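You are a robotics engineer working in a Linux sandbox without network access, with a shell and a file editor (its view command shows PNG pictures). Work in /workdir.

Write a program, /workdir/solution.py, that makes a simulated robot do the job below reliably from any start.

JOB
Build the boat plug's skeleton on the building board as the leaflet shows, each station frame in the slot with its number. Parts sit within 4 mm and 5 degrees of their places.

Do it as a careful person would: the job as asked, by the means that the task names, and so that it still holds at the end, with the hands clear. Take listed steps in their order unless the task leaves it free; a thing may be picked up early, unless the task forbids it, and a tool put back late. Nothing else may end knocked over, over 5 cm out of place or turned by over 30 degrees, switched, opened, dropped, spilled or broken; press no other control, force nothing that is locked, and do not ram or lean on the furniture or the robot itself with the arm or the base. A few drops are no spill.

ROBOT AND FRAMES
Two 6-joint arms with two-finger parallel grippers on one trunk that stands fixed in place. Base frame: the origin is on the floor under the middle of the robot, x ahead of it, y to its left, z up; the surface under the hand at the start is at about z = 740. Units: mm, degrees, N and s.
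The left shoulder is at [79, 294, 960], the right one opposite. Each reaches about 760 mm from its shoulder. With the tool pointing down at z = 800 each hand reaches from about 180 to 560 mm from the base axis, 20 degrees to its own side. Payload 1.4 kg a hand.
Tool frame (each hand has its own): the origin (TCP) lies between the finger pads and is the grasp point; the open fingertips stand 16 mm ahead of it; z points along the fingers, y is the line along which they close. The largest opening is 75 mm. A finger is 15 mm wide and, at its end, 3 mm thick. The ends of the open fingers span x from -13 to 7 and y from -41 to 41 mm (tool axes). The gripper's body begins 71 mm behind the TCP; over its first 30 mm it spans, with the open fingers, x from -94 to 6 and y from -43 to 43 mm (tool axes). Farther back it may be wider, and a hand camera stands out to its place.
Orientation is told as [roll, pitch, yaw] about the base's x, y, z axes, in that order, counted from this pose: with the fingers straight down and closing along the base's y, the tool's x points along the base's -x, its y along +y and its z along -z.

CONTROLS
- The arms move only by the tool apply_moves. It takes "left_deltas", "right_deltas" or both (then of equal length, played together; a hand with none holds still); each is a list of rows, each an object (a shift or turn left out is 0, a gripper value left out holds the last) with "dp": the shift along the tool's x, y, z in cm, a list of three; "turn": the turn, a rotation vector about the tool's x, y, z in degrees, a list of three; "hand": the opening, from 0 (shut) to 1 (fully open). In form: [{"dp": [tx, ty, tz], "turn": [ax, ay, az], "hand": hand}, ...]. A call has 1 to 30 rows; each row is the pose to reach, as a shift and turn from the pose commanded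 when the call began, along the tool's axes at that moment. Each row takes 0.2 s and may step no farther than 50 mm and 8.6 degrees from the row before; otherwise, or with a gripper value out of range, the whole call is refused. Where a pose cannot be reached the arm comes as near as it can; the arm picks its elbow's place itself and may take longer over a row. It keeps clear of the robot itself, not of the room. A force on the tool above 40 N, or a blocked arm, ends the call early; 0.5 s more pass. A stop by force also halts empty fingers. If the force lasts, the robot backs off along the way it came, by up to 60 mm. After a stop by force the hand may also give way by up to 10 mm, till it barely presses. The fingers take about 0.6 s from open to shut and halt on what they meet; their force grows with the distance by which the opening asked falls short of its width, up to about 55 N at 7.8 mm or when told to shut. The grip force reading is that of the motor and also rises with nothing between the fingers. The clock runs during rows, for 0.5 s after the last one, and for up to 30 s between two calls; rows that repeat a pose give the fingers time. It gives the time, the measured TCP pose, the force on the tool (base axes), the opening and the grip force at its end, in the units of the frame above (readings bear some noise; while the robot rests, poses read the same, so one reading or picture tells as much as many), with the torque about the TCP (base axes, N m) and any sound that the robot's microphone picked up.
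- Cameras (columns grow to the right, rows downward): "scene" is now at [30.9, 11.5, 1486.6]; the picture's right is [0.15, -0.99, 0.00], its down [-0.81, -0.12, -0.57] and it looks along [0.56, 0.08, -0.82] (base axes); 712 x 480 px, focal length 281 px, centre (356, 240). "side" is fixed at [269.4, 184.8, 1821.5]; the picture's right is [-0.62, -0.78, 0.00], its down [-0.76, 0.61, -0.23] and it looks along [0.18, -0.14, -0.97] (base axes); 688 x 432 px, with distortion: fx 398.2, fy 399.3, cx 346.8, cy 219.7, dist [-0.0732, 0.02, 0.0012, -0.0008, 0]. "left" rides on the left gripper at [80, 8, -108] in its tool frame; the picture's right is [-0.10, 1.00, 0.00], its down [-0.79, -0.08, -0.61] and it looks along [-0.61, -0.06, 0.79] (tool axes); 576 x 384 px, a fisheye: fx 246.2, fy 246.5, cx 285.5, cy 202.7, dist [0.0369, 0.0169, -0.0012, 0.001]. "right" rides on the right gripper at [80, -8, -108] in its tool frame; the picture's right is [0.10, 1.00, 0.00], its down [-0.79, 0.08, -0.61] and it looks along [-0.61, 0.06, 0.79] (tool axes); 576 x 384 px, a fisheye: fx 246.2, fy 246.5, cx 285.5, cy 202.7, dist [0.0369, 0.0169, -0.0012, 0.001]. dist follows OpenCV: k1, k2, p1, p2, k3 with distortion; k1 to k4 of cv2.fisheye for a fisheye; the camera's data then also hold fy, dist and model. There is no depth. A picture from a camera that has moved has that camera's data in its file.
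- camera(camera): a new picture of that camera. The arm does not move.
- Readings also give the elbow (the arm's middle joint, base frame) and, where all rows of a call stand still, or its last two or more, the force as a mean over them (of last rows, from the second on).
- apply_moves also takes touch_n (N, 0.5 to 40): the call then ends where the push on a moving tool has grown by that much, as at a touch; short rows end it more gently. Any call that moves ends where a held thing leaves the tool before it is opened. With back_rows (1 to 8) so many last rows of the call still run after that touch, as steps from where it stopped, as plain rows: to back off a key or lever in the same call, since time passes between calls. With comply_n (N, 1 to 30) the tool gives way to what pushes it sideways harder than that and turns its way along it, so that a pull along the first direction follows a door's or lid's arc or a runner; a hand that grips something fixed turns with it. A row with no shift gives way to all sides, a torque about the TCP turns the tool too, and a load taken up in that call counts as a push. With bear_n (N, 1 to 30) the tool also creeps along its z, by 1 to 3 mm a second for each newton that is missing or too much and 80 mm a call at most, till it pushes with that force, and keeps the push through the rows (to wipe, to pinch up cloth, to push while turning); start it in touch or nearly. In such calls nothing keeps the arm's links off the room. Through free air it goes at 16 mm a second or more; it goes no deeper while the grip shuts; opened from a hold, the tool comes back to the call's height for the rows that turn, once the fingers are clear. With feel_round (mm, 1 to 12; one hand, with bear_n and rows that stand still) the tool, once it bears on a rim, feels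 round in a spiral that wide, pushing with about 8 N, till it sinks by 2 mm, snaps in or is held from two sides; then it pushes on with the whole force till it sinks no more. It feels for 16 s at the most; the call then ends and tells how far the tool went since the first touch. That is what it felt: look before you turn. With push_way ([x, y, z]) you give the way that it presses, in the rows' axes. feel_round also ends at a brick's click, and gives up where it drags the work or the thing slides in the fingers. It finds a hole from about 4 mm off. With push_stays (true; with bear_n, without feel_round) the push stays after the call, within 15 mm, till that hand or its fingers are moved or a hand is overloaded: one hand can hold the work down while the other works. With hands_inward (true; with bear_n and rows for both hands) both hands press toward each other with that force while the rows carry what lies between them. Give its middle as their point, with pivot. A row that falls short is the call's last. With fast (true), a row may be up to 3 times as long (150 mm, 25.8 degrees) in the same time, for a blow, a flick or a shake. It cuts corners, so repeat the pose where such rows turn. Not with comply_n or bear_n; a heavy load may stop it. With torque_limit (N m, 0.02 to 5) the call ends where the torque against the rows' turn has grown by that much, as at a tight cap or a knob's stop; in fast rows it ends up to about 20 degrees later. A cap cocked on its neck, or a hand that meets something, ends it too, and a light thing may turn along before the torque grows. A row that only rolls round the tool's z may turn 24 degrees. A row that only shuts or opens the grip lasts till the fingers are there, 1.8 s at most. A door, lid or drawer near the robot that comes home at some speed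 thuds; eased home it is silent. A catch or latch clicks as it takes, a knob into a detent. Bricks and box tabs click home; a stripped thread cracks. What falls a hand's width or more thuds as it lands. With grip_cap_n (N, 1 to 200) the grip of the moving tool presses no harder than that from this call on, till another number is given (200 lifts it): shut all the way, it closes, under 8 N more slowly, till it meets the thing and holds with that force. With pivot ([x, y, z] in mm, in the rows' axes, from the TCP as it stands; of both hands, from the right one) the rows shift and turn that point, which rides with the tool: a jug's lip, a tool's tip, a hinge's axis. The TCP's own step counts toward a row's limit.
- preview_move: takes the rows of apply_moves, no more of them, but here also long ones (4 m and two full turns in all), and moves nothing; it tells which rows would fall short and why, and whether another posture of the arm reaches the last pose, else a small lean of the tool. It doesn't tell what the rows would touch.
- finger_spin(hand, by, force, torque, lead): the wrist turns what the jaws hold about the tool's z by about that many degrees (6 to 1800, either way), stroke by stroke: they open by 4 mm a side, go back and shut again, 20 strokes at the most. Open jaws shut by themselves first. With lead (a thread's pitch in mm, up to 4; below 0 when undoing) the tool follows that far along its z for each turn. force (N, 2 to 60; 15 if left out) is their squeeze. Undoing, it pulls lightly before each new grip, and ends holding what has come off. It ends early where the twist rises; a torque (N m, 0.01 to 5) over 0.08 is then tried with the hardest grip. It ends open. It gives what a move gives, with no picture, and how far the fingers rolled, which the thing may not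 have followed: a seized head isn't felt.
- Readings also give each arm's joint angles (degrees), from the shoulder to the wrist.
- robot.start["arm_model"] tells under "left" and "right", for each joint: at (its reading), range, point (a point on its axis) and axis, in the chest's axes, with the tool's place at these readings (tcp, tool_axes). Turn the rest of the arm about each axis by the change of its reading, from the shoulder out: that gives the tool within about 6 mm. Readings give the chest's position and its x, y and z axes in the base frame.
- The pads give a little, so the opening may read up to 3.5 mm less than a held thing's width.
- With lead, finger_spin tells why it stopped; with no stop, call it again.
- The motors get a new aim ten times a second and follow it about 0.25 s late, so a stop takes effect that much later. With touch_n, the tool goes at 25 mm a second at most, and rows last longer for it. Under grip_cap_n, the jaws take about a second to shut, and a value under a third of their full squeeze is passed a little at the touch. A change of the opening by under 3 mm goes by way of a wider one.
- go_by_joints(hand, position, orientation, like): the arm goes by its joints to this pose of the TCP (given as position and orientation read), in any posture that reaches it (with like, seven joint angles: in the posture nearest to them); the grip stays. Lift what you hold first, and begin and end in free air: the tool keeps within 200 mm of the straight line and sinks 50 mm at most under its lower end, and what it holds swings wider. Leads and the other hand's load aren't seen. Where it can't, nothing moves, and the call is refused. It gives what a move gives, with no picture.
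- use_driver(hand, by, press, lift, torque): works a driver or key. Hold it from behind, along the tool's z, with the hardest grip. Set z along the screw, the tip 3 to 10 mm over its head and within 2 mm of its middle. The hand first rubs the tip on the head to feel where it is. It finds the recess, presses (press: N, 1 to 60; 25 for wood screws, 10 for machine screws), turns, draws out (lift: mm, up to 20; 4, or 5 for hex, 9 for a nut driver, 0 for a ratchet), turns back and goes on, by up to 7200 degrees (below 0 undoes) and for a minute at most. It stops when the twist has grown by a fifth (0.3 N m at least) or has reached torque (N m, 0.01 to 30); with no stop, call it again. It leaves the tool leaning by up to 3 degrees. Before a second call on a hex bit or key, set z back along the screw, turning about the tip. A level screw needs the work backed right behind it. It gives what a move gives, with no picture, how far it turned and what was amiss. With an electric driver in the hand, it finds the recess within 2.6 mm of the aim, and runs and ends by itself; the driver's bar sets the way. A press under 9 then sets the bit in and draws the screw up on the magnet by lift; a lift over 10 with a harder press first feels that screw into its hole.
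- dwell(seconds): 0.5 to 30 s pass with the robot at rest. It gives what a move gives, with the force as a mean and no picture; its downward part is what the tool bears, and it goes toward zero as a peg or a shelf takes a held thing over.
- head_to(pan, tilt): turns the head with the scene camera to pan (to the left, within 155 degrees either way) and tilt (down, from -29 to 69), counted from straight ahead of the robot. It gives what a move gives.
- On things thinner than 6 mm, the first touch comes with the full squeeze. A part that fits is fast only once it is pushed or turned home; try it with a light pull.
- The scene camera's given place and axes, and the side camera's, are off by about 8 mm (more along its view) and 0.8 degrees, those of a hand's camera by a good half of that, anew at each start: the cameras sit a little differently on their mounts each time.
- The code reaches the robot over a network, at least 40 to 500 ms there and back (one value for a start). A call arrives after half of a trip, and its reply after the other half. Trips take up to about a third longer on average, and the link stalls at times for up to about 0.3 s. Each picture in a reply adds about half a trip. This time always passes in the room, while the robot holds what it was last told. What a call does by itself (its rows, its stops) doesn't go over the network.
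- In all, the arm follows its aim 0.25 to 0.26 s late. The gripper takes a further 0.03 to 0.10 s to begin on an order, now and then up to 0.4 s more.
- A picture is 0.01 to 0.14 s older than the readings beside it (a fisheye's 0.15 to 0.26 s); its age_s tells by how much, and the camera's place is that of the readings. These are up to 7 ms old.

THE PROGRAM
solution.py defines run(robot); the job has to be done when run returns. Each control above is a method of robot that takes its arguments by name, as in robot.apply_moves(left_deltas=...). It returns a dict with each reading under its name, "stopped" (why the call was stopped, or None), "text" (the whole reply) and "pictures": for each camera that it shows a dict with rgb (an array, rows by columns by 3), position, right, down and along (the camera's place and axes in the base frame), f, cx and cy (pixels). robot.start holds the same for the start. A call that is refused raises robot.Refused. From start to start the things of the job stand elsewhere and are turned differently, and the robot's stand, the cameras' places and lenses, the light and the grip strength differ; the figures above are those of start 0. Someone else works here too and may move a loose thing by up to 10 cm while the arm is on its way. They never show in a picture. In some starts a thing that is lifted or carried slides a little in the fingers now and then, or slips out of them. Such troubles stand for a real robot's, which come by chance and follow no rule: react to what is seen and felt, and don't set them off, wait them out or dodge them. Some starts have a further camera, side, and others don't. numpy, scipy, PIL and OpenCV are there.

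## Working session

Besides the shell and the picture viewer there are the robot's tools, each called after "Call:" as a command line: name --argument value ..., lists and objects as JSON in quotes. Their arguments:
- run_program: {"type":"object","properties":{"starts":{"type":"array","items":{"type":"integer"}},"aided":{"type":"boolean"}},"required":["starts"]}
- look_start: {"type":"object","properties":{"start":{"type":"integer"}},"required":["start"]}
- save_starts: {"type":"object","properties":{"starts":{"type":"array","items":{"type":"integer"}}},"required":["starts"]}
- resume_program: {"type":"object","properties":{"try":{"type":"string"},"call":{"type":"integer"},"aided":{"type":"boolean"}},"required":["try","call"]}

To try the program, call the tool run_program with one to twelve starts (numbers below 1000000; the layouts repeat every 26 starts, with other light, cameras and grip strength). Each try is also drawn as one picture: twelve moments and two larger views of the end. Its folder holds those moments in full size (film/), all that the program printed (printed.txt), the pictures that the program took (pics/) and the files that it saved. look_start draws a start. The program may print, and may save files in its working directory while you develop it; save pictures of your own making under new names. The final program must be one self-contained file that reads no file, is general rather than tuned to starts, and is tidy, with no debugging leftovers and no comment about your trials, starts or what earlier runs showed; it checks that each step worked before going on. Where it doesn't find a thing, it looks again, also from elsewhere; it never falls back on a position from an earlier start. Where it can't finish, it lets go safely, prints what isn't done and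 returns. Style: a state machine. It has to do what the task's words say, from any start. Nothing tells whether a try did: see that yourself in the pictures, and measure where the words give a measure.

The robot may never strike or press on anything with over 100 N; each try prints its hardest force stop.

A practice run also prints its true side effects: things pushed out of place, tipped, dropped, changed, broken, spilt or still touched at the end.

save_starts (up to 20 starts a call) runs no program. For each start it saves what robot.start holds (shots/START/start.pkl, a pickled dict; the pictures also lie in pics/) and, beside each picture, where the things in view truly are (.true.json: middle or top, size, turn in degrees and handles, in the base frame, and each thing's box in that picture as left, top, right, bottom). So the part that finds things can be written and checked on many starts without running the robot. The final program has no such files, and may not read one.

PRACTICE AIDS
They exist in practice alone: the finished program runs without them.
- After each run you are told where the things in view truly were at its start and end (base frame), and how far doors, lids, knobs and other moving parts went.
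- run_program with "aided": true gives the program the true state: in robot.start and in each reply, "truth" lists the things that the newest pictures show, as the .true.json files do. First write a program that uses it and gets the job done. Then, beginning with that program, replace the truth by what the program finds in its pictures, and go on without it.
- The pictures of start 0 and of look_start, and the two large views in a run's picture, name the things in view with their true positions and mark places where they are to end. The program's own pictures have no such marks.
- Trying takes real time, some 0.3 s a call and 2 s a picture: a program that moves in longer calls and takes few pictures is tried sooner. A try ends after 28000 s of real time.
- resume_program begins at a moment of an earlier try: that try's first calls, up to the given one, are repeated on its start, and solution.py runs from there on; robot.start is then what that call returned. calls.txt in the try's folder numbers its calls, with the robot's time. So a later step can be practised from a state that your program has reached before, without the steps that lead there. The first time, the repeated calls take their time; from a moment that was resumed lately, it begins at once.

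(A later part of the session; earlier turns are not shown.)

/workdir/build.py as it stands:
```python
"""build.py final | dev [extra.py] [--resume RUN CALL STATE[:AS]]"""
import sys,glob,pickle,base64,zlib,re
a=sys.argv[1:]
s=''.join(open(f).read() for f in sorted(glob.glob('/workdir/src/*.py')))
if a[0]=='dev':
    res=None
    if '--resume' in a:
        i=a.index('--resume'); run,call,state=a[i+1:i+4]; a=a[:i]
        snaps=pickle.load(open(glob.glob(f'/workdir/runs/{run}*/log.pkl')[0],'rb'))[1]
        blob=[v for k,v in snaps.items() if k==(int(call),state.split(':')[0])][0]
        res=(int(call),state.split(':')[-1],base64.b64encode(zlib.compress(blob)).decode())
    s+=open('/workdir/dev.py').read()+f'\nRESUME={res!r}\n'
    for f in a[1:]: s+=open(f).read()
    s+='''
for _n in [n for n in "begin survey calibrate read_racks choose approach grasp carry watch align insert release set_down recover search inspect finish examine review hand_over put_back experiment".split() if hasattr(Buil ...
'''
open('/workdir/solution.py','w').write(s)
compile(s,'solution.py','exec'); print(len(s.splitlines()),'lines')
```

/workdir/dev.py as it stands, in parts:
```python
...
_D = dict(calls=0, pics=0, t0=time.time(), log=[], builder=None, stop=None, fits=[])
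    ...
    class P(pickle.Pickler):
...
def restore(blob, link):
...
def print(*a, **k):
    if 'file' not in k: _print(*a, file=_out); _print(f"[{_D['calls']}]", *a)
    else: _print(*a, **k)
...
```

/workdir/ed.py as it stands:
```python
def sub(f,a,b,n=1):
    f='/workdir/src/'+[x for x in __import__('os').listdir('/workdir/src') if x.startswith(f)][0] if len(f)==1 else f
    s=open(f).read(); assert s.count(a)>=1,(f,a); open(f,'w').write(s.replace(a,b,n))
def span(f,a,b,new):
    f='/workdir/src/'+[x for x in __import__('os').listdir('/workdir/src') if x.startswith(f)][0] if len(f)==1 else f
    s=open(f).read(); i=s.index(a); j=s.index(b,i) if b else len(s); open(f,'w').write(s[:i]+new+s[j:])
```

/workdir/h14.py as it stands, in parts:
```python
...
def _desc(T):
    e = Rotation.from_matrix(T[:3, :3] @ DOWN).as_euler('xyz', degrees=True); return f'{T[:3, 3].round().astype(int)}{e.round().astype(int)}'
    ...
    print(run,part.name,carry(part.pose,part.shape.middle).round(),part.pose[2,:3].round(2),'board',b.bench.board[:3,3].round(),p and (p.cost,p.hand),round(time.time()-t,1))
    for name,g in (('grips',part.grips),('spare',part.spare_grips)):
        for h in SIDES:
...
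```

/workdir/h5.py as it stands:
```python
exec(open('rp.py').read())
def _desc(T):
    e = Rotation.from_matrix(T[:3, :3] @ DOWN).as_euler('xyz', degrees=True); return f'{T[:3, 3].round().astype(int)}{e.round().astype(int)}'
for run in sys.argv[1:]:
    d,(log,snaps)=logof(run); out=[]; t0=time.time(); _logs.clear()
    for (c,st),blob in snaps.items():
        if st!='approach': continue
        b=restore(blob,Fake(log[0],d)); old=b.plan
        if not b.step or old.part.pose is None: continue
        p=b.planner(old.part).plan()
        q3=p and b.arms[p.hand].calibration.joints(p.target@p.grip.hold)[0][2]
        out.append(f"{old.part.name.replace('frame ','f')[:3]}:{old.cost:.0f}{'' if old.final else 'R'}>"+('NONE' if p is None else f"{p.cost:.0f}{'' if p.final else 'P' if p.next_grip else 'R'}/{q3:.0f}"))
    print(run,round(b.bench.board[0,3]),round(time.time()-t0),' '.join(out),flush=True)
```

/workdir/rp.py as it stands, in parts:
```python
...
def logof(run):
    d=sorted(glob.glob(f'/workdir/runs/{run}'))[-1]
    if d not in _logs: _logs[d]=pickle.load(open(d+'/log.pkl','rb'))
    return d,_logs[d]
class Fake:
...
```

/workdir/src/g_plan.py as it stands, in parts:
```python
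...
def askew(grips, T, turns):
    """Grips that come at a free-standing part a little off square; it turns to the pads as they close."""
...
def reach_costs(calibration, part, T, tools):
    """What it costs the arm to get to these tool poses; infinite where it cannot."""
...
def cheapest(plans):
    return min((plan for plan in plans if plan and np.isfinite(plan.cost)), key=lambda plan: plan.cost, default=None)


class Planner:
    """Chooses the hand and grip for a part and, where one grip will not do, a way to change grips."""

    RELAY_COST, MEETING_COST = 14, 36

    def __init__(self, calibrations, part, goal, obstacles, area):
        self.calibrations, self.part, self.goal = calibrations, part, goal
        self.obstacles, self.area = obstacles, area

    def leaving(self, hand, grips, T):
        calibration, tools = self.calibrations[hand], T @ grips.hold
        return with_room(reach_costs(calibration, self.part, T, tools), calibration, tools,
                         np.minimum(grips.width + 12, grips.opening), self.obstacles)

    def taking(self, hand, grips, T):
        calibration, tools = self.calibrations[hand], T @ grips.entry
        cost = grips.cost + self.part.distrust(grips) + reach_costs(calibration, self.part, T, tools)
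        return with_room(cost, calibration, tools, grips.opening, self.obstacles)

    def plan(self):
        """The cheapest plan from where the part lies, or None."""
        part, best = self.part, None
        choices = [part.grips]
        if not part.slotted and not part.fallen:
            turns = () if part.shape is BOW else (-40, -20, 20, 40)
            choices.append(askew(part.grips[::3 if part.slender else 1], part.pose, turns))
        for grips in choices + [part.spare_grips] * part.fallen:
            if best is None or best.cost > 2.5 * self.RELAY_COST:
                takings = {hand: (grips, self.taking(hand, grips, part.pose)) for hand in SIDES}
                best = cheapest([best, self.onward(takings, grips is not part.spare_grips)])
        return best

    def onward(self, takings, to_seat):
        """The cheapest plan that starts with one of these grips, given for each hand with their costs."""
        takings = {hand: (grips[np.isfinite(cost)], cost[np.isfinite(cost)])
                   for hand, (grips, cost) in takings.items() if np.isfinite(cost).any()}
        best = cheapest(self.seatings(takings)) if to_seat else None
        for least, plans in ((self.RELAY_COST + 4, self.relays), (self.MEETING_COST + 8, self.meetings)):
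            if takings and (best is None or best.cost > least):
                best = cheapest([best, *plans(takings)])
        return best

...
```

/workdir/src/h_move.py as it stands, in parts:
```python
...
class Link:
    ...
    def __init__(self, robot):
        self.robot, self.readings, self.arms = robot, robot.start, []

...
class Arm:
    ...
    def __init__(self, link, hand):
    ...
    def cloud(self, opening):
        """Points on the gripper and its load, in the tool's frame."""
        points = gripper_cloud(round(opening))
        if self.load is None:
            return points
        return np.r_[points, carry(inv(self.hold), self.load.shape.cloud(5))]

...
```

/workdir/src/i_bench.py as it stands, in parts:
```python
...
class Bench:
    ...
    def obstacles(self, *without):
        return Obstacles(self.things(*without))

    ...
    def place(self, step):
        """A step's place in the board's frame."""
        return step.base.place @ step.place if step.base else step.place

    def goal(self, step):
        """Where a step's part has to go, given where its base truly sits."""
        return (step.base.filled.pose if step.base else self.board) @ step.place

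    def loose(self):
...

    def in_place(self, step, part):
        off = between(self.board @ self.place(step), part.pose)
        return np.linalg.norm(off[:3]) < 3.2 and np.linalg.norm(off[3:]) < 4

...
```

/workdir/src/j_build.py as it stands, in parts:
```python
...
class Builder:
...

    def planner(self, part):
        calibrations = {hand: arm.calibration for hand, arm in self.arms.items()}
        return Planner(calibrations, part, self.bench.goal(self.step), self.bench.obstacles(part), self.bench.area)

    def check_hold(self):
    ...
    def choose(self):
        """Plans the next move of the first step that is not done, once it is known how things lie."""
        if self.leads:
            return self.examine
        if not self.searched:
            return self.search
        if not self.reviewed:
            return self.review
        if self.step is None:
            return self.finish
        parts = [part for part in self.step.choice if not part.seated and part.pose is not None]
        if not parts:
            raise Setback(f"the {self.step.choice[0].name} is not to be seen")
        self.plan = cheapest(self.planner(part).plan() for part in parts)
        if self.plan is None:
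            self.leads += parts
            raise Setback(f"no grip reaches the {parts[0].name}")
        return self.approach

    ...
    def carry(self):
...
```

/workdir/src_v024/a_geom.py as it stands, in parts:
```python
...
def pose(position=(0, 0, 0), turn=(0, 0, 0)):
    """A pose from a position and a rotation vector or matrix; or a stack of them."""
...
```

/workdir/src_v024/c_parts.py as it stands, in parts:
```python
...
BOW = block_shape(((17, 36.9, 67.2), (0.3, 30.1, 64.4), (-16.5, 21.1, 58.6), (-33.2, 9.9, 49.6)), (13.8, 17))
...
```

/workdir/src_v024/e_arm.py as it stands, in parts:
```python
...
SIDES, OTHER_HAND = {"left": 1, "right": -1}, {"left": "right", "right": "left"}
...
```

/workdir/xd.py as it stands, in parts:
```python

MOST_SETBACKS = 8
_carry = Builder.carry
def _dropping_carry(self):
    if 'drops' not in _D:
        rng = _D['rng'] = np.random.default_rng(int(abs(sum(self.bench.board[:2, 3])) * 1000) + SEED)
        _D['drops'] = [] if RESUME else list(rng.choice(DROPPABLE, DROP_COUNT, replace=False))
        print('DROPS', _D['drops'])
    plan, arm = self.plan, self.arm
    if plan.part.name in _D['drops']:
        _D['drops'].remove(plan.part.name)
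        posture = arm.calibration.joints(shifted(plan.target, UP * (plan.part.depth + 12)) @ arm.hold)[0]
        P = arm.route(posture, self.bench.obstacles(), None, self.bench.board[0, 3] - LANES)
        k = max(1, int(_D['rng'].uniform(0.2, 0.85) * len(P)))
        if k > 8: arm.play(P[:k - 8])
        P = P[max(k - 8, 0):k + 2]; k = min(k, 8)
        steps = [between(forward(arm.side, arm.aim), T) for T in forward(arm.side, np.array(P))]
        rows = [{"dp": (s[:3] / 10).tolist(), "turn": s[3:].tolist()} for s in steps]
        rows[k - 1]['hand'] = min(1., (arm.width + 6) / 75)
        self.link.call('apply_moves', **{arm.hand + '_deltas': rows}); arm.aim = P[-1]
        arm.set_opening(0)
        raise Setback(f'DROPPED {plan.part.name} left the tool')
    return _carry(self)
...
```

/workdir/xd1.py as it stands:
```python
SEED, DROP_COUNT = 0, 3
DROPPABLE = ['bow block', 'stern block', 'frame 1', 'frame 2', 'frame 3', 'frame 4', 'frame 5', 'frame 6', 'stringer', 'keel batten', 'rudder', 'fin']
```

```bash
cd /workdir && cp -r src src_v027 && python3 - <<'E'
exec(open('ed.py').read())
span('g','        part, best = self.part, None\n        choices = [part.grips]','    def onward','''        part, best = self.part, None
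        grips, choices = part.grips, [part.grips]
        if not part.slotted:
            if part.flat or not part.fallen:
                turns = () if part.shape is BOW else (-40, -20, 20, 40)
                choices.append(askew(grips[::3 if part.slender else 1], part.pose, turns))
            choices.append(dataclasses.replace(grips, opening=grips.width + 8, cost=grips.cost + 4))
        for grips in choices + [part.spare_grips] * part.fallen:
            if best is None or best.cost > 2.5 * self.RELAY_COST:
                takings = {hand: (grips, self.taking(hand, grips, part.pose)) for hand in SIDES}
                best = cheapest([best, self.onward(takings, grips is not part.spare_grips)])
        return best

''')
E
cat lib2.py | head -20; python3 h14.py
```

```text
import pickle,json,glob,time,sys
for f in sorted(glob.glob('/workdir/src/*.py')): exec(compile(open(f).read(),f,'exec'))
from cam import start,truth
np.set_printoptions(precision=2,suppress=True,linewidth=200)
I4=np.eye(4)
def draw(pic,outs,sc=2,rot180=True):
    im=cv2.resize(pic.rgb,None,fx=sc,fy=sc,interpolation=cv2.INTER_CUBIC); im=(255*(im/255.)**.8).astype(np.uint8)
    for o,T in outs:
        if not len(o): continue
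        px=o.pixels(T); f,w=o.match(T,2.); m=np.abs(o.misses(T,f))
        for q,a,b in zip(px,w,m):
            c=(255,0,255) if a<.3 or b>1.5 else (0,0,255) if b<.6 else (255,255,0)
            x,y=np.round((q+.5)*sc-.5).astype(int); im[y:y+2,x:x+2]=c
    return im[::-1,::-1].copy() if rot180 and pic.fisheye else im
def tile(ims,cols,f='/workdir/v/a.png'):
    h=max(i.shape[0] for i in ims);w=max(i.shape[1] for i in ims)
    M=np.zeros((h*((len(ims)+cols-1)//cols),w*cols,3),np.uint8)
    for k,i in enumerate(ims): M[h*(k//cols):h*(k//cols)+i.shape[0],w*(k%cols):w*(k%cols)+i.shape[1]]=i
    cv2.imwrite(f,M[...,::-1])
024_start4 bow block [ 502. -246.  785.] [-0.    0.25  0.97] board [501.  16. 740.] None 0.3
   grips left 216 reach 0 room 0
   grips right 216 reach 21 room 0
   spare left 319 reach 22 room 0
   spare right 319 reach 4 room 0
024_start11 stringer [400.   3. 756.] [-0.52  0.01  0.86] board [496. -46. 740.] None 0.8
   grips left 3932 reach 547 room 0
   grips right 3932 reach 544 room 0
   spare left 1488 reach 262 room 0
   spare right 1488 reach 224 room 0
024_start22 rudder [566. 174. 843.] [-0.05 -0.16  0.99] board [559.  -9. 740.] (np.float64(12.848750664592812), 'left') 0.2
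   grips left 288 reach 0 room 0
   grips right 288 reach 8 room 0
   spare left 576 reach 36 room 0
   spare right 576 reach 52 room 0
```

```bash
cd /workdir && python3 - <<'E'
exec(open('ed.py').read())
sub('g','''    """Chooses the hand and grip for a part and, where one grip will not do, a way to change grips."""
''','''    """Chooses the hand and grip for a part and, where one grip will not do, a way to change grips.

    A part that is not yet `due` is only stood aside.
    """
''')
sub('g','''    def __init__(self, calibrations, part, goal, obstacles, area):
        self.calibrations, self.part, self.goal = calibrations, part, goal
''','''    def __init__(self, calibrations, part, goal, due, obstacles, area):
        self.calibrations, self.part, self.goal, self.due = calibrations, part, goal, due
''')
sub('g',"if to_seat else None","if to_seat and self.due else None")
sub('i','''        return (step.base.filled.pose if step.base else self.board) @ step.place
''','''        return step.base.filled.pose @ step.place if step.base and step.base.filled else self.board @ self.place(step)
''')
sub('i','''    def in_place(self''','''    def neighbours(self, part):
        """The parts outside the skeleton that lie close by this one."""
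        near = cKDTree(carry(part.pose, part.shape.cloud(5)))
        return [other for other in self.parts if other is not part and not other.seated and other.pose is not None
                and near.query(carry(other.pose, other.shape.cloud(5)))[0].min() < 40]

    def in_place(self''')
sub('j','''    def planner(self, part):
        calibrations = {hand: arm.calibration for hand, arm in self.arms.items()}
        return Planner(calibrations, part, self.bench.goal(self.step), self.bench.obstacles(part), self.bench.area)
''','''    def planner(self, part, *without):
        bench, calibrations = self.bench, {hand: arm.calibration for hand, arm in self.arms.items()}
        step = next(step for step in bench.steps if part in step.choice and not step.filled)
        return Planner(calibrations, part, bench.goal(step), step is self.step, bench.obstacles(part, *without), bench.area)
''')
sub('j','''        self.plan = cheapest(self.planner(part).plan() for part in parts)
''','''        self.plan = cheapest(self.planner(part).plan() for part in parts) or cheapest(
            self.planner(other).plan() for part in parts for other in self.bench.neighbours(part)
            if self.planner(part, other).plan())
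''')
sub('h14.py',"    for name,g in","    b.searched=b.reviewed=True; b.leads=[]\n    try: b.choose(); p=b.plan; print('   CHOOSE',p.part.name,p.hand,p.cost,p.final,p.grip.opening,_desc(p.part.pose@p.grip.entry),_desc(p.target@p.grip.hold))\n    except Setback as s: print('   ',s,[o.name for o in b.bench.neighbours(part)],[bool(b.planner(part,o).plan()) for o in b.bench.neighbours(part)])\n    for name,g in")
E
python3 h14.py | grep -v '  grips\|  spare'
```

```text
024_start4 bow block [ 502. -246.  785.] [-0.    0.25  0.97] board [501.  16. 740.] None 0.5
    no grip reaches the bow block ['frame 5'] [True]
024_start11 stringer [400.   3. 756.] [-0.52  0.01  0.86] board [496. -46. 740.] None 0.9
   CHOOSE keel batten left 30.46666666666667 False 34 [379  -3 766][  0   0 -93] [305 160 766][ 0  0 75]
024_start22 rudder [566. 174. 843.] [-0.05 -0.16  0.99] board [559.  -9. 740.] (np.float64(12.848750664592812), 'left') 0.1
   CHOOSE rudder left 12.848750664592812 True 34.0 [565 182 856][-5 29 87] [558 140 859][-1 20 90]
```

```bash
cd /workdir && python3 - <<'E'
exec(open('ed.py').read())
span('g','        part, best = self.part, None\n        grips, choices','        for grips in choices +','''        part, best = self.part, None
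        grips, choices = part.grips, [part.grips]
        if not part.slotted and (part.flat or not part.fallen):
            turns = () if part.shape is BOW else (-40, -20, 20, 40)
            choices.append(askew(grips[::3 if part.slender else 1], part.pose, turns))
        choices.append(dataclasses.replace(grips, opening=grips.width + 8, cost=grips.cost + 4))
''')
E
cat >> h14.py <<'E'
E
cat > h15.py <<'E'
exec(open('rp.py').read())
run,call='024_start4',207
d,(log,snaps)=logof(run)
k=[k for k in snaps if k[1]=='choose' and k[0]==call][-1]
e=[e for e in log if e['call']<=call][-1]
b=restore(snaps[k],Fake(e,d)); part=b.bench.parts[6]; P=b.planner(part)
print(part.name,part.pose[:3,3])
for op in (34,20):
  g=dataclasses.replace(part.grips,opening=0*part.grips.width+op)
  for h in SIDES:
    c=P.calibrations[h]; r=reach_costs(c,part,part.pose,part.pose@g.entry)
    tk=P.taking(h,g,part.pose); print(op,h,np.isfinite(r).sum(),np.isfinite(tk).sum(),tk.min())
print(P.plan())
E
python3 h15.py
```

```text
frame 5 [ 502.02 -279.18  749.  ]
34 left 0 0 inf
34 right 59 0 inf
20 left 0 0 inf
20 right 59 3 15.16437210434366
Plan(cost=np.float64(34.264372104343664), hand='right', part=<lib2.Part object at 0x7f6e9f860fc0>, grip=Grips(entry=array([[-1.,  0.,  0., 24.],
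       [ 0.,  1.,  0.,  0.],
       [ 0.,  0., -1., 42.],
       [ 0.,  0.,  0.,  1.]]), hold=array([[-1.,  0.,  0., 24.],
       [ 0.,  1.,  0.,  0.],
       [ 0.,  0., -1., 42.],
       [ 0.,  0.,  0.,  1.]]), width=np.int64(12), opening=np.int64(20), cost=np.float64(12.0)), target=array([[   0.87,    0.5 ,    0.  ,  321.  ],
       [  -0.5 ,    0.87,    0.  , -483.36],
       [   0.  ,    0.  ,    1.  ,  740.  ],
       [   0.  ,    0.  ,    0.  ,    1.  ]]), final=False, next_grip=None)
```

```bash
cd /workdir && python3 - <<'E'
exec(open('ed.py').read())
sub('xd.py',"k = max(1, int(_D['rng'].uniform(0.2, 0.85) * len(P)))","k = max(1, int(_D['rng'].uniform(0, 0.92) ** 2 * len(P)))")
sub('xd1.py',"SEED, DROP_COUNT = 0, 3","SEED, DROP_COUNT = 1, 3")
sub('xd.py',"MOST_SETBACKS = 8","MOST_SETBACKS = 9")
E
python3 h5.py 027_start1 2>&1 | tail -5 | cut -c1-200; python3 build.py dev xd.py xd1.py; awk 'length>125' src/*.py | cut -c1-60; grep -n "lift_height\|cKDTree\|copy\." src/*.py | cut -c1-100
```

```text
027_start1 551 14 bow:3>3/74 ste:16R>16R/127 ste:2>2/52 f1:28R>28R/122 f1:7>7/86 f2:5>5/57 f3:12>12/63 f3:44R>44P/103 f3:48R>46P/114 f3:51R>46P/114 f4:13>13/56 f5:4>4/53 f6:24R>24R/134 f6:8>8/83 str:2
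2576 lines
                scene = [(s, inv(cameras[n]) @ B) for s, B i
        part.pose = place if part.fallen else levelled(place
src/a_geom.py:11:from scipy.spatial import cKDTree
src/d_see.py:158:        few, stride = copy.copy(self), 1 + len(self) // count
src/g_plan.py:187:def lift_height(part, T, tools):
src/g_plan.py:195:    return backed(tools, np.minimum(lift_height(part, T, tools) / np.maximum(-tool
src/g_plan.py:206:    for clear in (shifted(tools, UP * lift_height(part, T, tools)[..., None]), hov
src/g_plan.py:352:                held = cKDTree(carry(grip.hold, gripper_cloud(round(grip.width + 5
src/i_bench.py:46:        near = cKDTree(carry(part.pose, part.shape.cloud(5)))
src/i_bench.py:87:            tried.append(cKDTree(carry(T, shape.cloud(3))))
```

Call:
run_program --starts '[26,27,28,29,30,31,32,33,34,35,36,37]' --aided true

```text
start 26: the program ran to its end; ended at 1285 s after 561 calls; force stops 1, the hardest at 40 N; side effects: none; picture: runs/028_start26/film.png
truly, at the start (base frame, mm): first station frame middle [540.0, -345.0, 782.0], turned -90.0 degrees; second station frame middle [540.0, 295.0, 786.0], turned -90.0 degrees; third station frame middle [540.0, -395.0, 789.0], turned -90.0 degrees; fourth station frame middle [540.0, 395.0, 789.0], turned -90.0 degrees; fifth station frame middle [540.0, -295.0, 788.0], turned -90.0 degrees; sixth station frame middle [540.0, 345.0, 784.0], turned -90.0 degrees; stern block middle [371.0, 304.0, 773.0], turned 173.0 degrees; bow block middle [279.0, -297.0, 773.0], turned -154.0 degrees; curved stringer middle [369.0, 0.0, 747.0], turned -90.0 degrees; curved stringer middle [305.0, -2.0, 747.0], turned -91.0 degrees; keel fin middle [366.0, -382.0, 767.0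], turned -58.0 degrees; rudder middle [441.0, 438.0, 761.0], turned -173.0 degrees; keel batten middle [427.0, 29.0, 760.0], turned 93.0 degrees
truly, at the end (base frame, mm): first station frame middle [540.0, 135.0, 791.0], turned -90.0 degrees; second station frame middle [540.0, 81.0, 795.0], turned -89.0 degrees; third station frame middle [540.0, 27.0, 798.0], turned -90.0 degrees; fourth station frame middle [540.0, -27.0, 798.0], turned -90.0 degrees; fifth station frame middle [540.0, -81.0, 797.0], turned -90.0 degrees; sixth station frame middle [540.0, -134.0, 793.0], turned -90.0 degrees; stern block middle [540.0, 183.0, 791.0], turned -90.0 degrees; bow block middle [540.0, -193.0, 791.0], turned -90.0 degrees; curved stringer middle [582.0, -1.0, 806.0], turned -93.0 degrees; curved stringer middle [498.0, 0.0, 806.0], turned 93.0 degrees; keel fin middle [540.0, -6.0, 866.0], turned -90.0 degrees; rudder middle [541.0, 142.0, 846.0], turned -90.0 degrees; keel batten middle [540.0, -1.0, 831.0], turned -90.0 degrees
[47] DROPS [np.str_('bow block'), np.str_('fin'), np.str_('stern block')]
[50] Setback: DROPPED bow block left the tool.
[120] Setback: DROPPED stern block left the tool.
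[359] Setback: stopped in row 8 (right hand): the force on the tool passed its limit at 40 N (the readings are from after the stop).
[517] Setback: DROPPED fin left the tool.
[561] The skeleton is built.
[561] calls 561 pics 153 real 1992

start 27: the program ran to its end; ended at 1325 s after 646 calls; force stops 0; side effects: none; picture: runs/028_start27/film.png
truly, at the start (base frame, mm): first station frame middle [540.0, -345.0, 782.0], turned -90.0 degrees; second station frame middle [540.0, 295.0, 786.0], turned -90.0 degrees; third station frame middle [540.0, -395.0, 789.0], turned -90.0 degrees; fourth station frame middle [540.0, 395.0, 789.0], turned -90.0 degrees; fifth station frame middle [540.0, -295.0, 788.0], turned -90.0 degrees; sixth station frame middle [540.0, 345.0, 784.0], turned -90.0 degrees; stern block middle [322.0, 216.0, 773.0], turned 75.0 degrees; bow block middle [312.0, -419.0, 773.0], turned -26.0 degrees; curved stringer middle [369.0, 0.0, 747.0], turned -90.0 degrees; curved stringer middle [308.0, -2.0, 747.0], turned -91.0 degrees; keel fin middle [417.0, -362.0, 767.0], turned -56.0 degrees; rudder middle [761.0, 334.0, 761.0], turned 30.0 degrees; keel batten middle [424.0, 22.0, 760.0], turned -91.0 degrees
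truly, at the end (base frame, mm): first station frame middle [540.0, 135.0, 791.0], turned -90.0 degrees; second station frame middle [540.0, 81.0, 795.0], turned -90.0 degrees; third station frame middle [540.0, 27.0, 798.0], turned -90.0 degrees; fourth station frame middle [540.0, -26.0, 798.0], turned -90.0 degrees; fifth station frame middle [540.0, -80.0, 797.0], turned -90.0 degrees; sixth station frame middle [540.0, -135.0, 793.0], turned -90.0 degrees; stern block middle [540.0, 184.0, 791.0], turned -90.0 degrees; bow block middle [540.0, -193.0, 791.0], turned -90.0 degrees; curved stringer middle [583.0, 1.0, 806.0], turned -93.0 degrees; curved stringer middle [498.0, -1.0, 806.0], turned 93.0 degrees; keel fin middle [541.0, -3.0, 867.0], turned -90.0 degrees; rudder middle [541.0, 145.0, 846.0], turned -90.0 degrees; keel batten middle [541.0, 2.0, 831.0], turned -90.0 degrees
[47] DROPS [np.str_('keel batten'), np.str_('frame 3'), np.str_('frame 6')]
[184] Setback: DROPPED frame 3 left the tool.
[319] Setback: DROPPED frame 6 left the tool.
[486] Setback: DROPPED keel batten left the tool.
[646] The skeleton is built.
[646] calls 646 pics 196 real 2170

start 28: the program ran to its end; ended at 1064 s after 465 calls; force stops 0; side effects: none; picture: runs/028_start28/film.png
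truly, at the start (base frame, mm): first station frame middle [490.0, -345.0, 782.0], turned -90.0 degrees; second station frame middle [490.0, 295.0, 786.0], turned -90.0 degrees; third station frame middle [490.0, -395.0, 789.0], turned -90.0 degrees; fourth station frame middle [490.0, 395.0, 789.0], turned -90.0 degrees; fifth station frame middle [490.0, -295.0, 788.0], turned -90.0 degrees; sixth station frame middle [490.0, 345.0, 784.0], turned -90.0 degrees; stern block middle [305.0, 279.0, 773.0], turned 151.0 degrees; bow block middle [301.0, -269.0, 773.0], turned -177.0 degrees; curved stringer middle [319.0, 0.0, 747.0], turned -90.0 degrees; curved stringer middle [254.0, 15.0, 747.0], turned -89.0 degrees; keel fin middle [334.0, -384.0, 767.0], turned -62.0 degrees; rudder middle [382.0, 421.0, 761.0], turned -120.0 degrees; keel batten middle [385.0, 7.0, 760.0], turned 91.0 degrees
truly, at the end (base frame, mm): first station frame middle [490.0, 135.0, 791.0], turned -90.0 degrees; second station frame middle [490.0, 81.0, 795.0], turned -90.0 degrees; third station frame middle [284.0, -383.0, 755.0], turned 109.0 degrees; fourth station frame middle [490.0, 395.0, 789.0], turned -90.0 degrees; fifth station frame middle [490.0, -295.0, 788.0], turned -90.0 degrees; sixth station frame middle [490.0, 345.0, 784.0], turned -90.0 degrees; stern block middle [490.0, 183.0, 791.0], turned -90.0 degrees; bow block middle [490.0, -193.0, 791.0], turned -90.0 degrees; curved stringer middle [319.0, 0.0, 747.0], turned -90.0 degrees; curved stringer middle [254.0, 15.0, 747.0], turned -89.0 degrees; keel fin middle [327.0, -422.0, 746.0], turned -71.0 degrees; rudder middle [382.0, 421.0, 761.0], turned -120.0 degrees; keel batten middle [385.0, 7.0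, 760.0], turned 91.0 degrees
[45] DROPS [np.str_('frame 3'), np.str_('stern block'), np.str_('fin')]
[69] Setback: DROPPED stern block left the tool.
[162] Setback: the right arm cannot go straight there.
[245] Setback: DROPPED frame 3 left the tool.
[298] Setback: the fingers do not get round the frame 3.
[314] Setback: the fingers missed the frame 3.
[326] Setback: the frame 3 is not where it was.
[380] Setback: the fingers do not get round the frame 3.
[393] Setback: the frame 3 is not where it was.
[447] Setback: the fingers do not get round the frame 3.
[460] Setback: the frame 3 is not where it was.
[465] Not in place: frame 3, frame 4, frame 5, frame 6, stringer, stringer, keel batten, rudder, fin.
[465] calls 465 pics 141 real 1540

start 29: the program ran to its end; ended at 1415 s after 710 calls; force stops 0; side effects: hull rudder on the floor; picture: runs/028_start29/film.png
truly, at the start (base frame, mm): first station frame middle [440.0, -345.0, 782.0], turned -90.0 degrees; second station frame middle [440.0, 295.0, 786.0], turned -90.0 degrees; third station frame middle [440.0, -395.0, 789.0], turned -90.0 degrees; fourth station frame middle [440.0, 395.0, 789.0], turned -90.0 degrees; fifth station frame middle [440.0, -295.0, 788.0], turned -90.0 degrees; sixth station frame middle [440.0, 345.0, 784.0], turned -90.0 degrees; stern block middle [279.0, 439.0, 773.0], turned 83.0 degrees; bow block middle [218.0, -337.0, 773.0], turned -169.0 degrees; curved stringer middle [282.0, -3.0, 747.0], turned -92.0 degrees; curved stringer middle [203.0, -24.0, 747.0], turned -89.0 degrees; keel fin middle [312.0, -415.0, 767.0], turned -70.0 degrees; rudder middle [203.0, 176.0, 761.0], turned -154.0 degrees; keel batten middle [333.0, -52.0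, 760.0], turned -91.0 degrees; leaflet middle [657.0, 46.0, 873.0], turned -85.0 degrees
truly, at the end (base frame, mm): first station frame middle [440.0, 135.0, 791.0], turned -90.0 degrees; second station frame middle [440.0, 81.0, 795.0], turned -90.0 degrees; third station frame middle [440.0, 27.0, 798.0], turned -90.0 degrees; fourth station frame middle [440.0, -27.0, 798.0], turned -90.0 degrees; fifth station frame middle [440.0, -81.0, 797.0], turned -90.0 degrees; sixth station frame middle [440.0, -135.0, 793.0], turned -90.0 degrees; stern block middle [440.0, 183.0, 791.0], turned -90.0 degrees; bow block middle [440.0, -193.0, 791.0], turned -90.0 degrees; curved stringer middle [483.0, 0.0, 806.0], turned -93.0 degrees; curved stringer middle [397.0, 2.0, 806.0], turned 93.0 degrees; keel fin middle [312.0, -415.0, 767.0], turned -70.0 degrees; rudder middle [216.0, 224.0, 6.0], turned 58.0 degrees; keel batten middle [440.0, 1.0, 831.0], turned -90.0 degrees
[45] DROPS [np.str_('frame 2'), np.str_('frame 1'), np.str_('rudder')]
[115] Setback: DROPPED frame 1 left the tool.
[194] Setback: DROPPED frame 2 left the tool.
[523] Setback: DROPPED rudder left the tool.
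[550] Setback: the rudder is not to be seen.
[576] Setback: the rudder is not to be seen.
[602] Setback: the rudder is not to be seen.
[628] Setback: the rudder is not to be seen.
[654] Setback: the rudder is not to be seen.
[680] Setback: the rudder is not to be seen.
[706] Setback: the rudder is not to be seen.
[710] Not in place: rudder, fin.
[710] calls 710 pics 237 real 2346

start 30: the program ran to its end; ended at 1286 s after 659 calls; force stops 0; side effects: none; picture: runs/028_start30/film.png
truly, at the start (base frame, mm): first station frame middle [490.0, -345.0, 782.0], turned -90.0 degrees; second station frame middle [490.0, 295.0, 786.0], turned -90.0 degrees; third station frame middle [490.0, -395.0, 789.0], turned -90.0 degrees; fourth station frame middle [490.0, 395.0, 789.0], turned -90.0 degrees; fifth station frame middle [490.0, -295.0, 788.0], turned -90.0 degrees; sixth station frame middle [490.0, 345.0, 784.0], turned -90.0 degrees; stern block middle [259.0, 303.0, 773.0], turned -155.0 degrees; bow block middle [345.0, -510.0, 773.0], turned -108.0 degrees; curved stringer middle [332.0, 139.0, 747.0], turned -90.0 degrees; curved stringer middle [257.0, 63.0, 747.0], turned -93.0 degrees; keel fin middle [317.0, -254.0, 767.0], turned -51.0 degrees; rudder middle [344.0, 338.0, 761.0], turned 16.0 degrees; keel batten middle [390.0, 9.0, 760.0], turned -93.0 degrees
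truly, at the end (base frame, mm): first station frame middle [490.0, 135.0, 791.0], turned -90.0 degrees; second station frame middle [490.0, 81.0, 795.0], turned -90.0 degrees; third station frame middle [490.0, 27.0, 798.0], turned -90.0 degrees; fourth station frame middle [490.0, -27.0, 798.0], turned -90.0 degrees; fifth station frame middle [490.0, -81.0, 797.0], turned -90.0 degrees; sixth station frame middle [490.0, -135.0, 793.0], turned -90.0 degrees; stern block middle [490.0, 183.0, 792.0], turned -90.0 degrees; bow block middle [490.0, -193.0, 791.0], turned -90.0 degrees; curved stringer middle [447.0, -1.0, 806.0], turned 93.0 degrees; curved stringer middle [533.0, 0.0, 806.0], turned -93.0 degrees; keel fin middle [491.0, -4.0, 866.0], turned -90.0 degrees; rudder middle [490.0, 145.0, 846.0], turned -90.0 degrees; keel batten middle [491.0, 2.0, 831.0], turned -90.0 degrees
[46] DROPS [np.str_('frame 1'), np.str_('frame 6'), np.str_('stern block')]
[70] Setback: DROPPED stern block left the tool.
[140] Setback: DROPPED frame 1 left the tool.
[335] Setback: DROPPED frame 6 left the tool.
[522] Setback: stopped in row 3 (left hand): the held thing left the tool.
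[659] The skeleton is built.
[659] calls 659 pics 199 real 2114

start 31: the program ran to its end; ended at 1284 s after 567 calls; force stops 0; side effects: none; picture: runs/028_start31/film.png
truly, at the start (base frame, mm): first station frame middle [490.0, -345.0, 782.0], turned -90.0 degrees; second station frame middle [490.0, 295.0, 786.0], turned -90.0 degrees; third station frame middle [490.0, -395.0, 789.0], turned -90.0 degrees; fourth station frame middle [490.0, 395.0, 789.0], turned -90.0 degrees; fifth station frame middle [490.0, -295.0, 788.0], turned -90.0 degrees; sixth station frame middle [490.0, 345.0, 784.0], turned -90.0 degrees; stern block middle [360.0, 203.0, 773.0], turned -95.0 degrees; bow block middle [280.0, -345.0, 773.0], turned -23.0 degrees; curved stringer middle [319.0, 0.0, 747.0], turned -90.0 degrees; curved stringer middle [263.0, -21.0, 747.0], turned -89.0 degrees; keel fin middle [322.0, -243.0, 767.0], turned -72.0 degrees; rudder middle [297.0, 418.0, 761.0], turned 67.0 degrees; keel batten middle [366.0, -52.0, 760.0], turned -89.0 degrees; leaflet middle [732.0, 103.0, 873.0], turned -91.0 degrees
truly, at the end (base frame, mm): first station frame middle [490.0, 135.0, 791.0], turned -90.0 degrees; second station frame middle [490.0, 81.0, 795.0], turned -90.0 degrees; third station frame middle [490.0, 27.0, 798.0], turned -90.0 degrees; fourth station frame middle [490.0, -27.0, 798.0], turned -90.0 degrees; fifth station frame middle [490.0, -81.0, 797.0], turned -90.0 degrees; sixth station frame middle [490.0, -135.0, 793.0], turned -90.0 degrees; stern block middle [490.0, 183.0, 791.0], turned -90.0 degrees; bow block middle [490.0, -193.0, 791.0], turned -90.0 degrees; curved stringer middle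 [447.0, -1.0, 806.0], turned 93.0 degrees; curved stringer middle [532.0, 2.0, 806.0], turned -93.0 degrees; keel fin middle [491.0, -3.0, 866.0], turned -90.0 degrees; rudder middle [490.0, 145.0, 846.0], turned -90.0 degrees; keel batten middle [490.0, 2.0, 831.0], turned -90.0 degrees
[47] DROPS [np.str_('bow block'), np.str_('stern block'), np.str_('fin')]
[49] Setback: DROPPED bow block left the tool.
[121] Setback: DROPPED stern block left the tool.
[493] Setback: DROPPED fin left the tool.
[567] The skeleton is built.
[567] calls 567 pics 171 real 2030

start 32: the program ran to its end; ended at 1158 s after 584 calls; force stops 0; side effects: hull keel on the floor; picture: runs/028_start32/film.png
truly, at the start (base frame, mm): first station frame middle [490.0, -295.0, 782.0], turned -90.0 degrees; second station frame middle [490.0, 345.0, 786.0], turned -90.0 degrees; third station frame middle [490.0, -345.0, 789.0], turned -90.0 degrees; fourth station frame middle [490.0, 445.0, 789.0], turned -90.0 degrees; fifth station frame middle [490.0, -245.0, 788.0], turned -90.0 degrees; sixth station frame middle [490.0, 395.0, 784.0], turned -90.0 degrees; stern block middle [325.0, 505.0, 773.0], turned 150.0 degrees; bow block middle [313.0, -174.0, 773.0], turned -85.0 degrees; curved stringer middle [319.0, 50.0, 747.0], turned -90.0 degrees; curved stringer middle [256.0, 98.0, 747.0], turned -90.0 degrees; keel fin middle [342.0, -305.0, 767.0], turned -66.0 degrees; rudder middle [263.0, 368.0, 761.0], turned -8.0 degrees; keel batten middle [371.0, 98.0, 760.0], turned 95.0 degrees
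truly, at the end (base frame, mm): first station frame middle [490.0, 185.0, 791.0], turned -89.0 degrees; second station frame middle [490.0, 131.0, 795.0], turned -89.0 degrees; third station frame middle [490.0, 77.0, 798.0], turned -90.0 degrees; fourth station frame middle [490.0, 23.0, 798.0], turned -89.0 degrees; fifth station frame middle [490.0, -31.0, 797.0], turned -90.0 degrees; sixth station frame middle [490.0, -85.0, 793.0], turned -90.0 degrees; stern block middle [490.0, 233.0, 791.0], turned -90.0 degrees; bow block middle [490.0, -143.0, 791.0], turned -90.0 degrees; curved stringer middle [448.0, 49.0, 806.0], turned 93.0 degrees; curved stringer middle [533.0, 51.0, 806.0], turned -93.0 degrees; keel fin middle [342.0, -305.0, 767.0], turned -66.0 degrees; rudder middle [263.0, 368.0, 761.0], turned -8.0 degrees; keel batten middle [384.0, 83.0, 6.0], turned -30.0 degrees
[44] DROPS [np.str_('fin'), np.str_('frame 4'), np.str_('keel batten')]
[204] Setback: DROPPED frame 4 left the tool.
[417] Setback: DROPPED keel batten left the tool.
[472] Setback: the keel batten is not to be seen in the other hand.
[482] Setback: the keel batten is not to be seen in the other hand.
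[492] Setback: the keel batten is not to be seen in the other hand.
[502] Setback: the keel batten is not to be seen in the other hand.
[512] Setback: the keel batten is not to be seen in the other hand.
[522] Setback: the keel batten is not to be seen in the other hand.
[532] Setback: the keel batten is not to be seen in the other hand.
[542] Setback: the keel batten is not to be seen in the other hand.
[552] Setback: the keel batten is not to be seen in the other hand.
[562] Setback: the keel batten is not to be seen in the other hand.
[572] Setback: the keel batten is not to be seen in the other hand.
[584] Not in place: keel batten, rudder, fin.
[584] calls 584 pics 159 real 1989

start 33: the program ran to its end; ended at 1335 s after 582 calls; force stops 0; side effects: none; picture: runs/028_start33/film.png
truly, at the start (base frame, mm): first station frame middle [490.0, -345.0, 782.0], turned -90.0 degrees; second station frame middle [490.0, 295.0, 786.0], turned -90.0 degrees; third station frame middle [490.0, -395.0, 789.0], turned -90.0 degrees; fourth station frame middle [490.0, 395.0, 789.0], turned -90.0 degrees; fifth station frame middle [490.0, -295.0, 788.0], turned -90.0 degrees; sixth station frame middle [490.0, 345.0, 784.0], turned -90.0 degrees; stern block middle [584.0, 213.0, 773.0], turned -7.0 degrees; bow block middle [359.0, -248.0, 773.0], turned -36.0 degrees; curved stringer middle [321.0, 2.0, 747.0], turned -90.0 degrees; curved stringer middle [267.0, -83.0, 747.0], turned -89.0 degrees; keel fin middle [342.0, -348.0, 767.0], turned -84.0 degrees; rudder middle [348.0, 316.0, 761.0], turned -160.0 degrees; keel batten middle [380.0, 17.0, 760.0], turned 93.0 degrees
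truly, at the end (base frame, mm): first station frame middle [490.0, 135.0, 791.0], turned -90.0 degrees; second station frame middle [490.0, 81.0, 795.0], turned -90.0 degrees; third station frame middle [490.0, 27.0, 798.0], turned -90.0 degrees; fourth station frame middle [490.0, -27.0, 798.0], turned -90.0 degrees; fifth station frame middle [490.0, -81.0, 797.0], turned -90.0 degrees; sixth station frame middle [490.0, -135.0, 793.0], turned -90.0 degrees; stern block middle [490.0, 183.0, 791.0], turned -90.0 degrees; bow block middle [490.0, -193.0, 791.0], turned -90.0 degrees; curved stringer middle [533.0, -1.0, 806.0], turned -93.0 degrees; curved stringer middle [448.0, 0.0, 806.0], turned 93.0 degrees; keel fin middle [490.0, -5.0, 866.0], turned -90.0 degrees; rudder middle [491.0, 143.0, 846.0], turned -90.0 degrees; keel batten middle [490.0, 1.0, 831.0], turned -90.0 degrees
[47] DROPS [np.str_('fin'), np.str_('stringer'), np.str_('frame 6')]
[255] Setback: DROPPED frame 6 left the tool.
[337] Setback: DROPPED stringer left the tool.
[508] Setback: DROPPED fin left the tool.
[582] The skeleton is built.
[582] calls 582 pics 175 real 2093

start 34: the program ran to its end; ended at 515 s after 279 calls; force stops 12, the hardest at 63 N; side effects: none; picture: runs/028_start34/film.png
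truly, at the start (base frame, mm): first station frame middle [490.0, -345.0, 782.0], turned -90.0 degrees; second station frame middle [490.0, 295.0, 786.0], turned -90.0 degrees; third station frame middle [490.0, -395.0, 789.0], turned -90.0 degrees; fourth station frame middle [490.0, 395.0, 789.0], turned -90.0 degrees; fifth station frame middle [490.0, -295.0, 788.0], turned -90.0 degrees; sixth station frame middle [490.0, 345.0, 784.0], turned -90.0 degrees; stern block middle [337.0, 224.0, 773.0], turned -77.0 degrees; bow block middle [321.0, -243.0, 773.0], turned -108.0 degrees; curved stringer middle [319.0, 0.0, 747.0], turned -90.0 degrees; curved stringer middle [259.0, -16.0, 747.0], turned -90.0 degrees; keel fin middle [339.0, -360.0, 767.0], turned -86.0 degrees; rudder middle [294.0, 388.0, 761.0], turned 39.0 degrees; keel batten middle [368.0, 4.0, 760.0], turned -87.0 degrees
truly, at the end (base frame, mm): first station frame middle [490.0, 135.0, 791.0], turned -90.0 degrees; second station frame middle [490.0, 81.0, 795.0], turned -90.0 degrees; third station frame middle [490.0, 27.0, 798.0], turned -90.0 degrees; fourth station frame middle [490.0, -27.0, 798.0], turned -90.0 degrees; fifth station frame middle [300.0, -410.0, 755.0], turned -118.0 degrees; sixth station frame middle [490.0, 345.0, 784.0], turned -90.0 degrees; stern block middle [490.0, 183.0, 791.0], turned -90.0 degrees; bow block middle [490.0, -193.0, 791.0], turned -90.0 degrees; curved stringer middle [319.0, 0.0, 747.0], turned -90.0 degrees; curved stringer middle [259.0, -16.0, 747.0], turned -90.0 degrees; keel fin middle [311.0, -365.0, 746.0], turned -87.0 degrees; rudder middle [294.0, 388.0, 761.0], turned 39.0 degrees; keel batten middle [368.0, 4.0,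 760.0], turned -87.0 degrees
[47] DROPS [np.str_('frame 5'), np.str_('stringer'), np.str_('fin')]
[199] Setback: DROPPED frame 5 left the tool.
[204] Setback: stopped in row 3 (right hand): the force on the tool passed its limit at 48 N (the readings are from after the stop).
[208] Setback: stopped in row 9 (right hand): the force on the tool passed its limit at 42 N (the readings are from after the stop).
[214] Setback: stopped in row 3 (right hand): the force on the tool passed its limit at 50 N (the readings are from after the stop).
[220] Setback: stopped in row 4 (right hand): the force on the tool passed its limit at 48 N (the readings are from after the stop).
[226] Setback: stopped in row 4 (right hand): the force on the tool passed its limit at 60 N (the readings are from after the stop).
[232] Setback: stopped in row 4 (right hand): the force on the tool passed its limit at 58 N (the readings are from after the stop).
[238] Setback: stopped in row 4 (right hand): the force on the tool passed its limit at 58 N (the readings are from after the stop).
[244] Setback: stopped in row 4 (right hand): the force on the tool passed its limit at 63 N (the readings are from after the stop).
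[250] Setback: stopped in row 4 (right hand): the force on the tool passed its limit at 60 N (the readings are from after the stop).
[256] Setback: stopped in row 4 (right hand): the force on the tool passed its limit at 58 N (the readings are from after the stop).
[262] Setback: stopped in row 4 (right hand): the force on the tool passed its limit at 55 N (the readings are from after the stop).
[268] Setback: stopped in row 4 (right hand): the force on the tool passed its limit at 58 N (the readings are from after the stop).
[279] Not in place: frame 5, frame 6, stringer, stringer, keel batten, rudder, fin.
[279] calls 279 pics 69 real 991

start 35: the program ran to its end; ended at 1179 s after 589 calls; force stops 0; side effects: none; picture: runs/028_start35/film.png
truly, at the start (base frame, mm): first station frame middle [540.0, -345.0, 782.0], turned -90.0 degrees; second station frame middle [540.0, 295.0, 786.0], turned -90.0 degrees; third station frame middle [540.0, -395.0, 789.0], turned -90.0 degrees; fourth station frame middle [540.0, 395.0, 789.0], turned -90.0 degrees; fifth station frame middle [540.0, -295.0, 788.0], turned -90.0 degrees; sixth station frame middle [540.0, 345.0, 784.0], turned -90.0 degrees; stern block middle [364.0, 447.0, 773.0], turned -117.0 degrees; bow block middle [295.0, -337.0, 773.0], turned -157.0 degrees; curved stringer middle [369.0, 0.0, 747.0], turned -90.0 degrees; curved stringer middle [322.0, 0.0, 747.0], turned -90.0 degrees; keel fin middle [424.0, -306.0, 767.0], turned -70.0 degrees; rudder middle [442.0, 352.0, 761.0], turned -163.0 degrees; keel batten middle [429.0, -62.0, 760.0], turned -94.0 degrees
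truly, at the end (base frame, mm): first station frame middle [540.0, 135.0, 791.0], turned -90.0 degrees; second station frame middle [540.0, 81.0, 795.0], turned -90.0 degrees; third station frame middle [540.0, 27.0, 798.0], turned -90.0 degrees; fourth station frame middle [540.0, -27.0, 798.0], turned -90.0 degrees; fifth station frame middle [540.0, -81.0, 797.0], turned -90.0 degrees; sixth station frame middle [540.0, -135.0, 793.0], turned -90.0 degrees; stern block middle [540.0, 184.0, 792.0], turned -90.0 degrees; bow block middle [540.0, -193.0, 791.0], turned -90.0 degrees; curved stringer middle [498.0, -1.0, 806.0], turned 93.0 degrees; curved stringer middle [583.0, 0.0, 806.0], turned -93.0 degrees; keel fin middle [541.0, -6.0, 866.0], turned -91.0 degrees; rudder middle [541.0, 142.0, 846.0], turned -90.0 degrees; keel batten middle [541.0, -1.0, 831.0], turned -90.0 degrees
[47] DROPS [np.str_('fin'), np.str_('stringer'), np.str_('frame 3')]
[166] Setback: DROPPED frame 3 left the tool.
[346] Setback: DROPPED stringer left the tool.
[535] Setback: DROPPED fin left the tool.
[589] The skeleton is built.
[589] calls 589 pics 171 real 2005

start 36: the program ran to its end; ended at 1219 s after 623 calls; force stops 0; side effects: none; picture: runs/028_start36/film.png
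truly, at the start (base frame, mm): first station frame middle [540.0, -395.0, 782.0], turned -90.0 degrees; second station frame middle [540.0, 245.0, 786.0], turned -90.0 degrees; third station frame middle [540.0, -445.0, 789.0], turned -90.0 degrees; fourth station frame middle [540.0, 345.0, 789.0], turned -90.0 degrees; fifth station frame middle [540.0, -345.0, 788.0], turned -90.0 degrees; sixth station frame middle [540.0, 295.0, 784.0], turned -90.0 degrees; stern block middle [435.0, 436.0, 773.0], turned 102.0 degrees; bow block middle [382.0, -298.0, 773.0], turned -104.0 degrees; curved stringer middle [357.0, -46.0, 747.0], turned -91.0 degrees; curved stringer middle [286.0, -223.0, 747.0], turned 91.0 degrees; keel fin middle [351.0, -415.0, 767.0], turned -75.0 degrees; rudder middle [284.0, 285.0, 761.0], turned -95.0 degrees; keel batten middle [423.0, -26.0, 760.0], turned -94.0 degrees
truly, at the end (base frame, mm): first station frame middle [540.0, 85.0, 791.0], turned -90.0 degrees; second station frame middle [540.0, 31.0, 795.0], turned -90.0 degrees; third station frame middle [540.0, -23.0, 798.0], turned -90.0 degrees; fourth station frame middle [540.0, -77.0, 798.0], turned -90.0 degrees; fifth station frame middle [540.0, -131.0, 797.0], turned -90.0 degrees; sixth station frame middle [540.0, -185.0, 793.0], turned -90.0 degrees; stern block middle [540.0, 133.0, 792.0], turned -90.0 degrees; bow block middle [540.0, -243.0, 791.0], turned -90.0 degrees; curved stringer middle [583.0, -51.0, 806.0], turned -93.0 degrees; curved stringer middle [497.0, -49.0, 806.0], turned 93.0 degrees; keel fin middle [540.0, -54.0, 866.0], turned -90.0 degrees; rudder middle [540.0, 94.0, 846.0], turned -90.0 degrees; keel batten middle [540.0,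 -49.0, 831.0], turned -90.0 degrees
[44] DROPS [np.str_('frame 3'), np.str_('frame 2'), np.str_('frame 1')]
[104] Setback: DROPPED frame 1 left the tool.
[200] Setback: DROPPED frame 2 left the tool.
[202] Setback: stopped in row 17 (left hand): the held thing left the tool.
[300] Setback: DROPPED frame 3 left the tool.
[623] The skeleton is built.
[623] calls 623 pics 181 real 2052

start 37: the program ran to its end; ended at 563 s after 287 calls; force stops 11, the hardest at 62 N; side effects: none; picture: runs/028_start37/film.png
truly, at the start (base frame, mm): first station frame middle [490.0, -395.0, 782.0], turned -90.0 degrees; second station frame middle [490.0, 245.0, 786.0], turned -90.0 degrees; third station frame middle [490.0, -445.0, 789.0], turned -90.0 degrees; fourth station frame middle [490.0, 345.0, 789.0], turned -90.0 degrees; fifth station frame middle [490.0, -345.0, 788.0], turned -90.0 degrees; sixth station frame middle [490.0, 295.0, 784.0], turned -90.0 degrees; stern block middle [303.0, 314.0, 773.0], turned 38.0 degrees; bow block middle [293.0, -326.0, 773.0], turned -98.0 degrees; curved stringer middle [319.0, -50.0, 747.0], turned -90.0 degrees; curved stringer middle [272.0, -36.0, 747.0], turned -90.0 degrees; keel fin middle [364.0, -331.0, 767.0], turned -82.0 degrees; rudder middle [368.0, 197.0, 761.0], turned 107.0 degrees; keel batten middle [378.0, -7.0, 760.0], turned 86.0 degrees
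truly, at the end (base frame, mm): first station frame middle [490.0, 85.0, 791.0], turned -90.0 degrees; second station frame middle [490.0, 31.0, 795.0], turned -90.0 degrees; third station frame middle [311.0, -389.0, 780.0], turned -149.0 degrees; fourth station frame middle [490.0, 345.0, 789.0], turned -90.0 degrees; fifth station frame middle [490.0, -345.0, 788.0], turned -90.0 degrees; sixth station frame middle [490.0, 295.0, 784.0], turned -90.0 degrees; stern block middle [490.0, 133.0, 791.0], turned -90.0 degrees; bow block middle [490.0, -243.0, 791.0], turned -90.0 degrees; curved stringer middle [319.0, -50.0, 747.0], turned -90.0 degrees; curved stringer middle [272.0, -36.0, 747.0], turned -90.0 degrees; keel fin middle [364.0, -331.0, 767.0], turned -82.0 degrees; rudder middle [368.0, 197.0, 761.0], turned 107.0 degrees; keel batten middle [378.0, -7.0, 760.0], turned 86.0 degrees
[45] DROPS [np.str_('frame 5'), np.str_('frame 3'), np.str_('frame 1')]
[106] Setback: DROPPED frame 1 left the tool.
[211] Setback: DROPPED frame 3 left the tool.
[216] Setback: stopped in row 5 (right hand): the force on the tool passed its limit at 51 N (the readings are from after the stop).
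[222] Setback: stopped in row 3 (right hand): the force on the tool passed its limit at 52 N (the readings are from after the stop).
[228] Setback: stopped in row 3 (right hand): the force on the tool passed its limit at 52 N (the readings are from after the stop).
[234] Setback: stopped in row 4 (right hand): the force on the tool passed its limit at 58 N (the readings are from after the stop).
[240] Setback: stopped in row 4 (right hand): the force on the tool passed its limit at 62 N (the readings are from after the stop).
[246] Setback: stopped in row 4 (right hand): the force on the tool passed its limit at 48 N (the readings are from after the stop).
[252] Setback: stopped in row 5 (right hand): the force on the tool passed its limit at 47 N (the readings are from after the stop).
[258] Setback: stopped in row 5 (right hand): the force on the tool passed its limit at 47 N (the readings are from after the stop).
[264] Setback: stopped in row 5 (right hand): the force on the tool passed its limit at 47 N (the readings are from after the stop).
[270] Setback: stopped in row 5 (right hand): the force on the tool passed its limit at 45 N (the readings are from after the stop).
[276] Setback: stopped in row 5 (right hand): the force on the tool passed its limit at 45 N (the readings are from after the stop).
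[287] Not in place: frame 3, frame 4, frame 5, frame 6, stringer, stringer, keel batten, rudder, fin.
[287] calls 287 pics 74 real 1025
```

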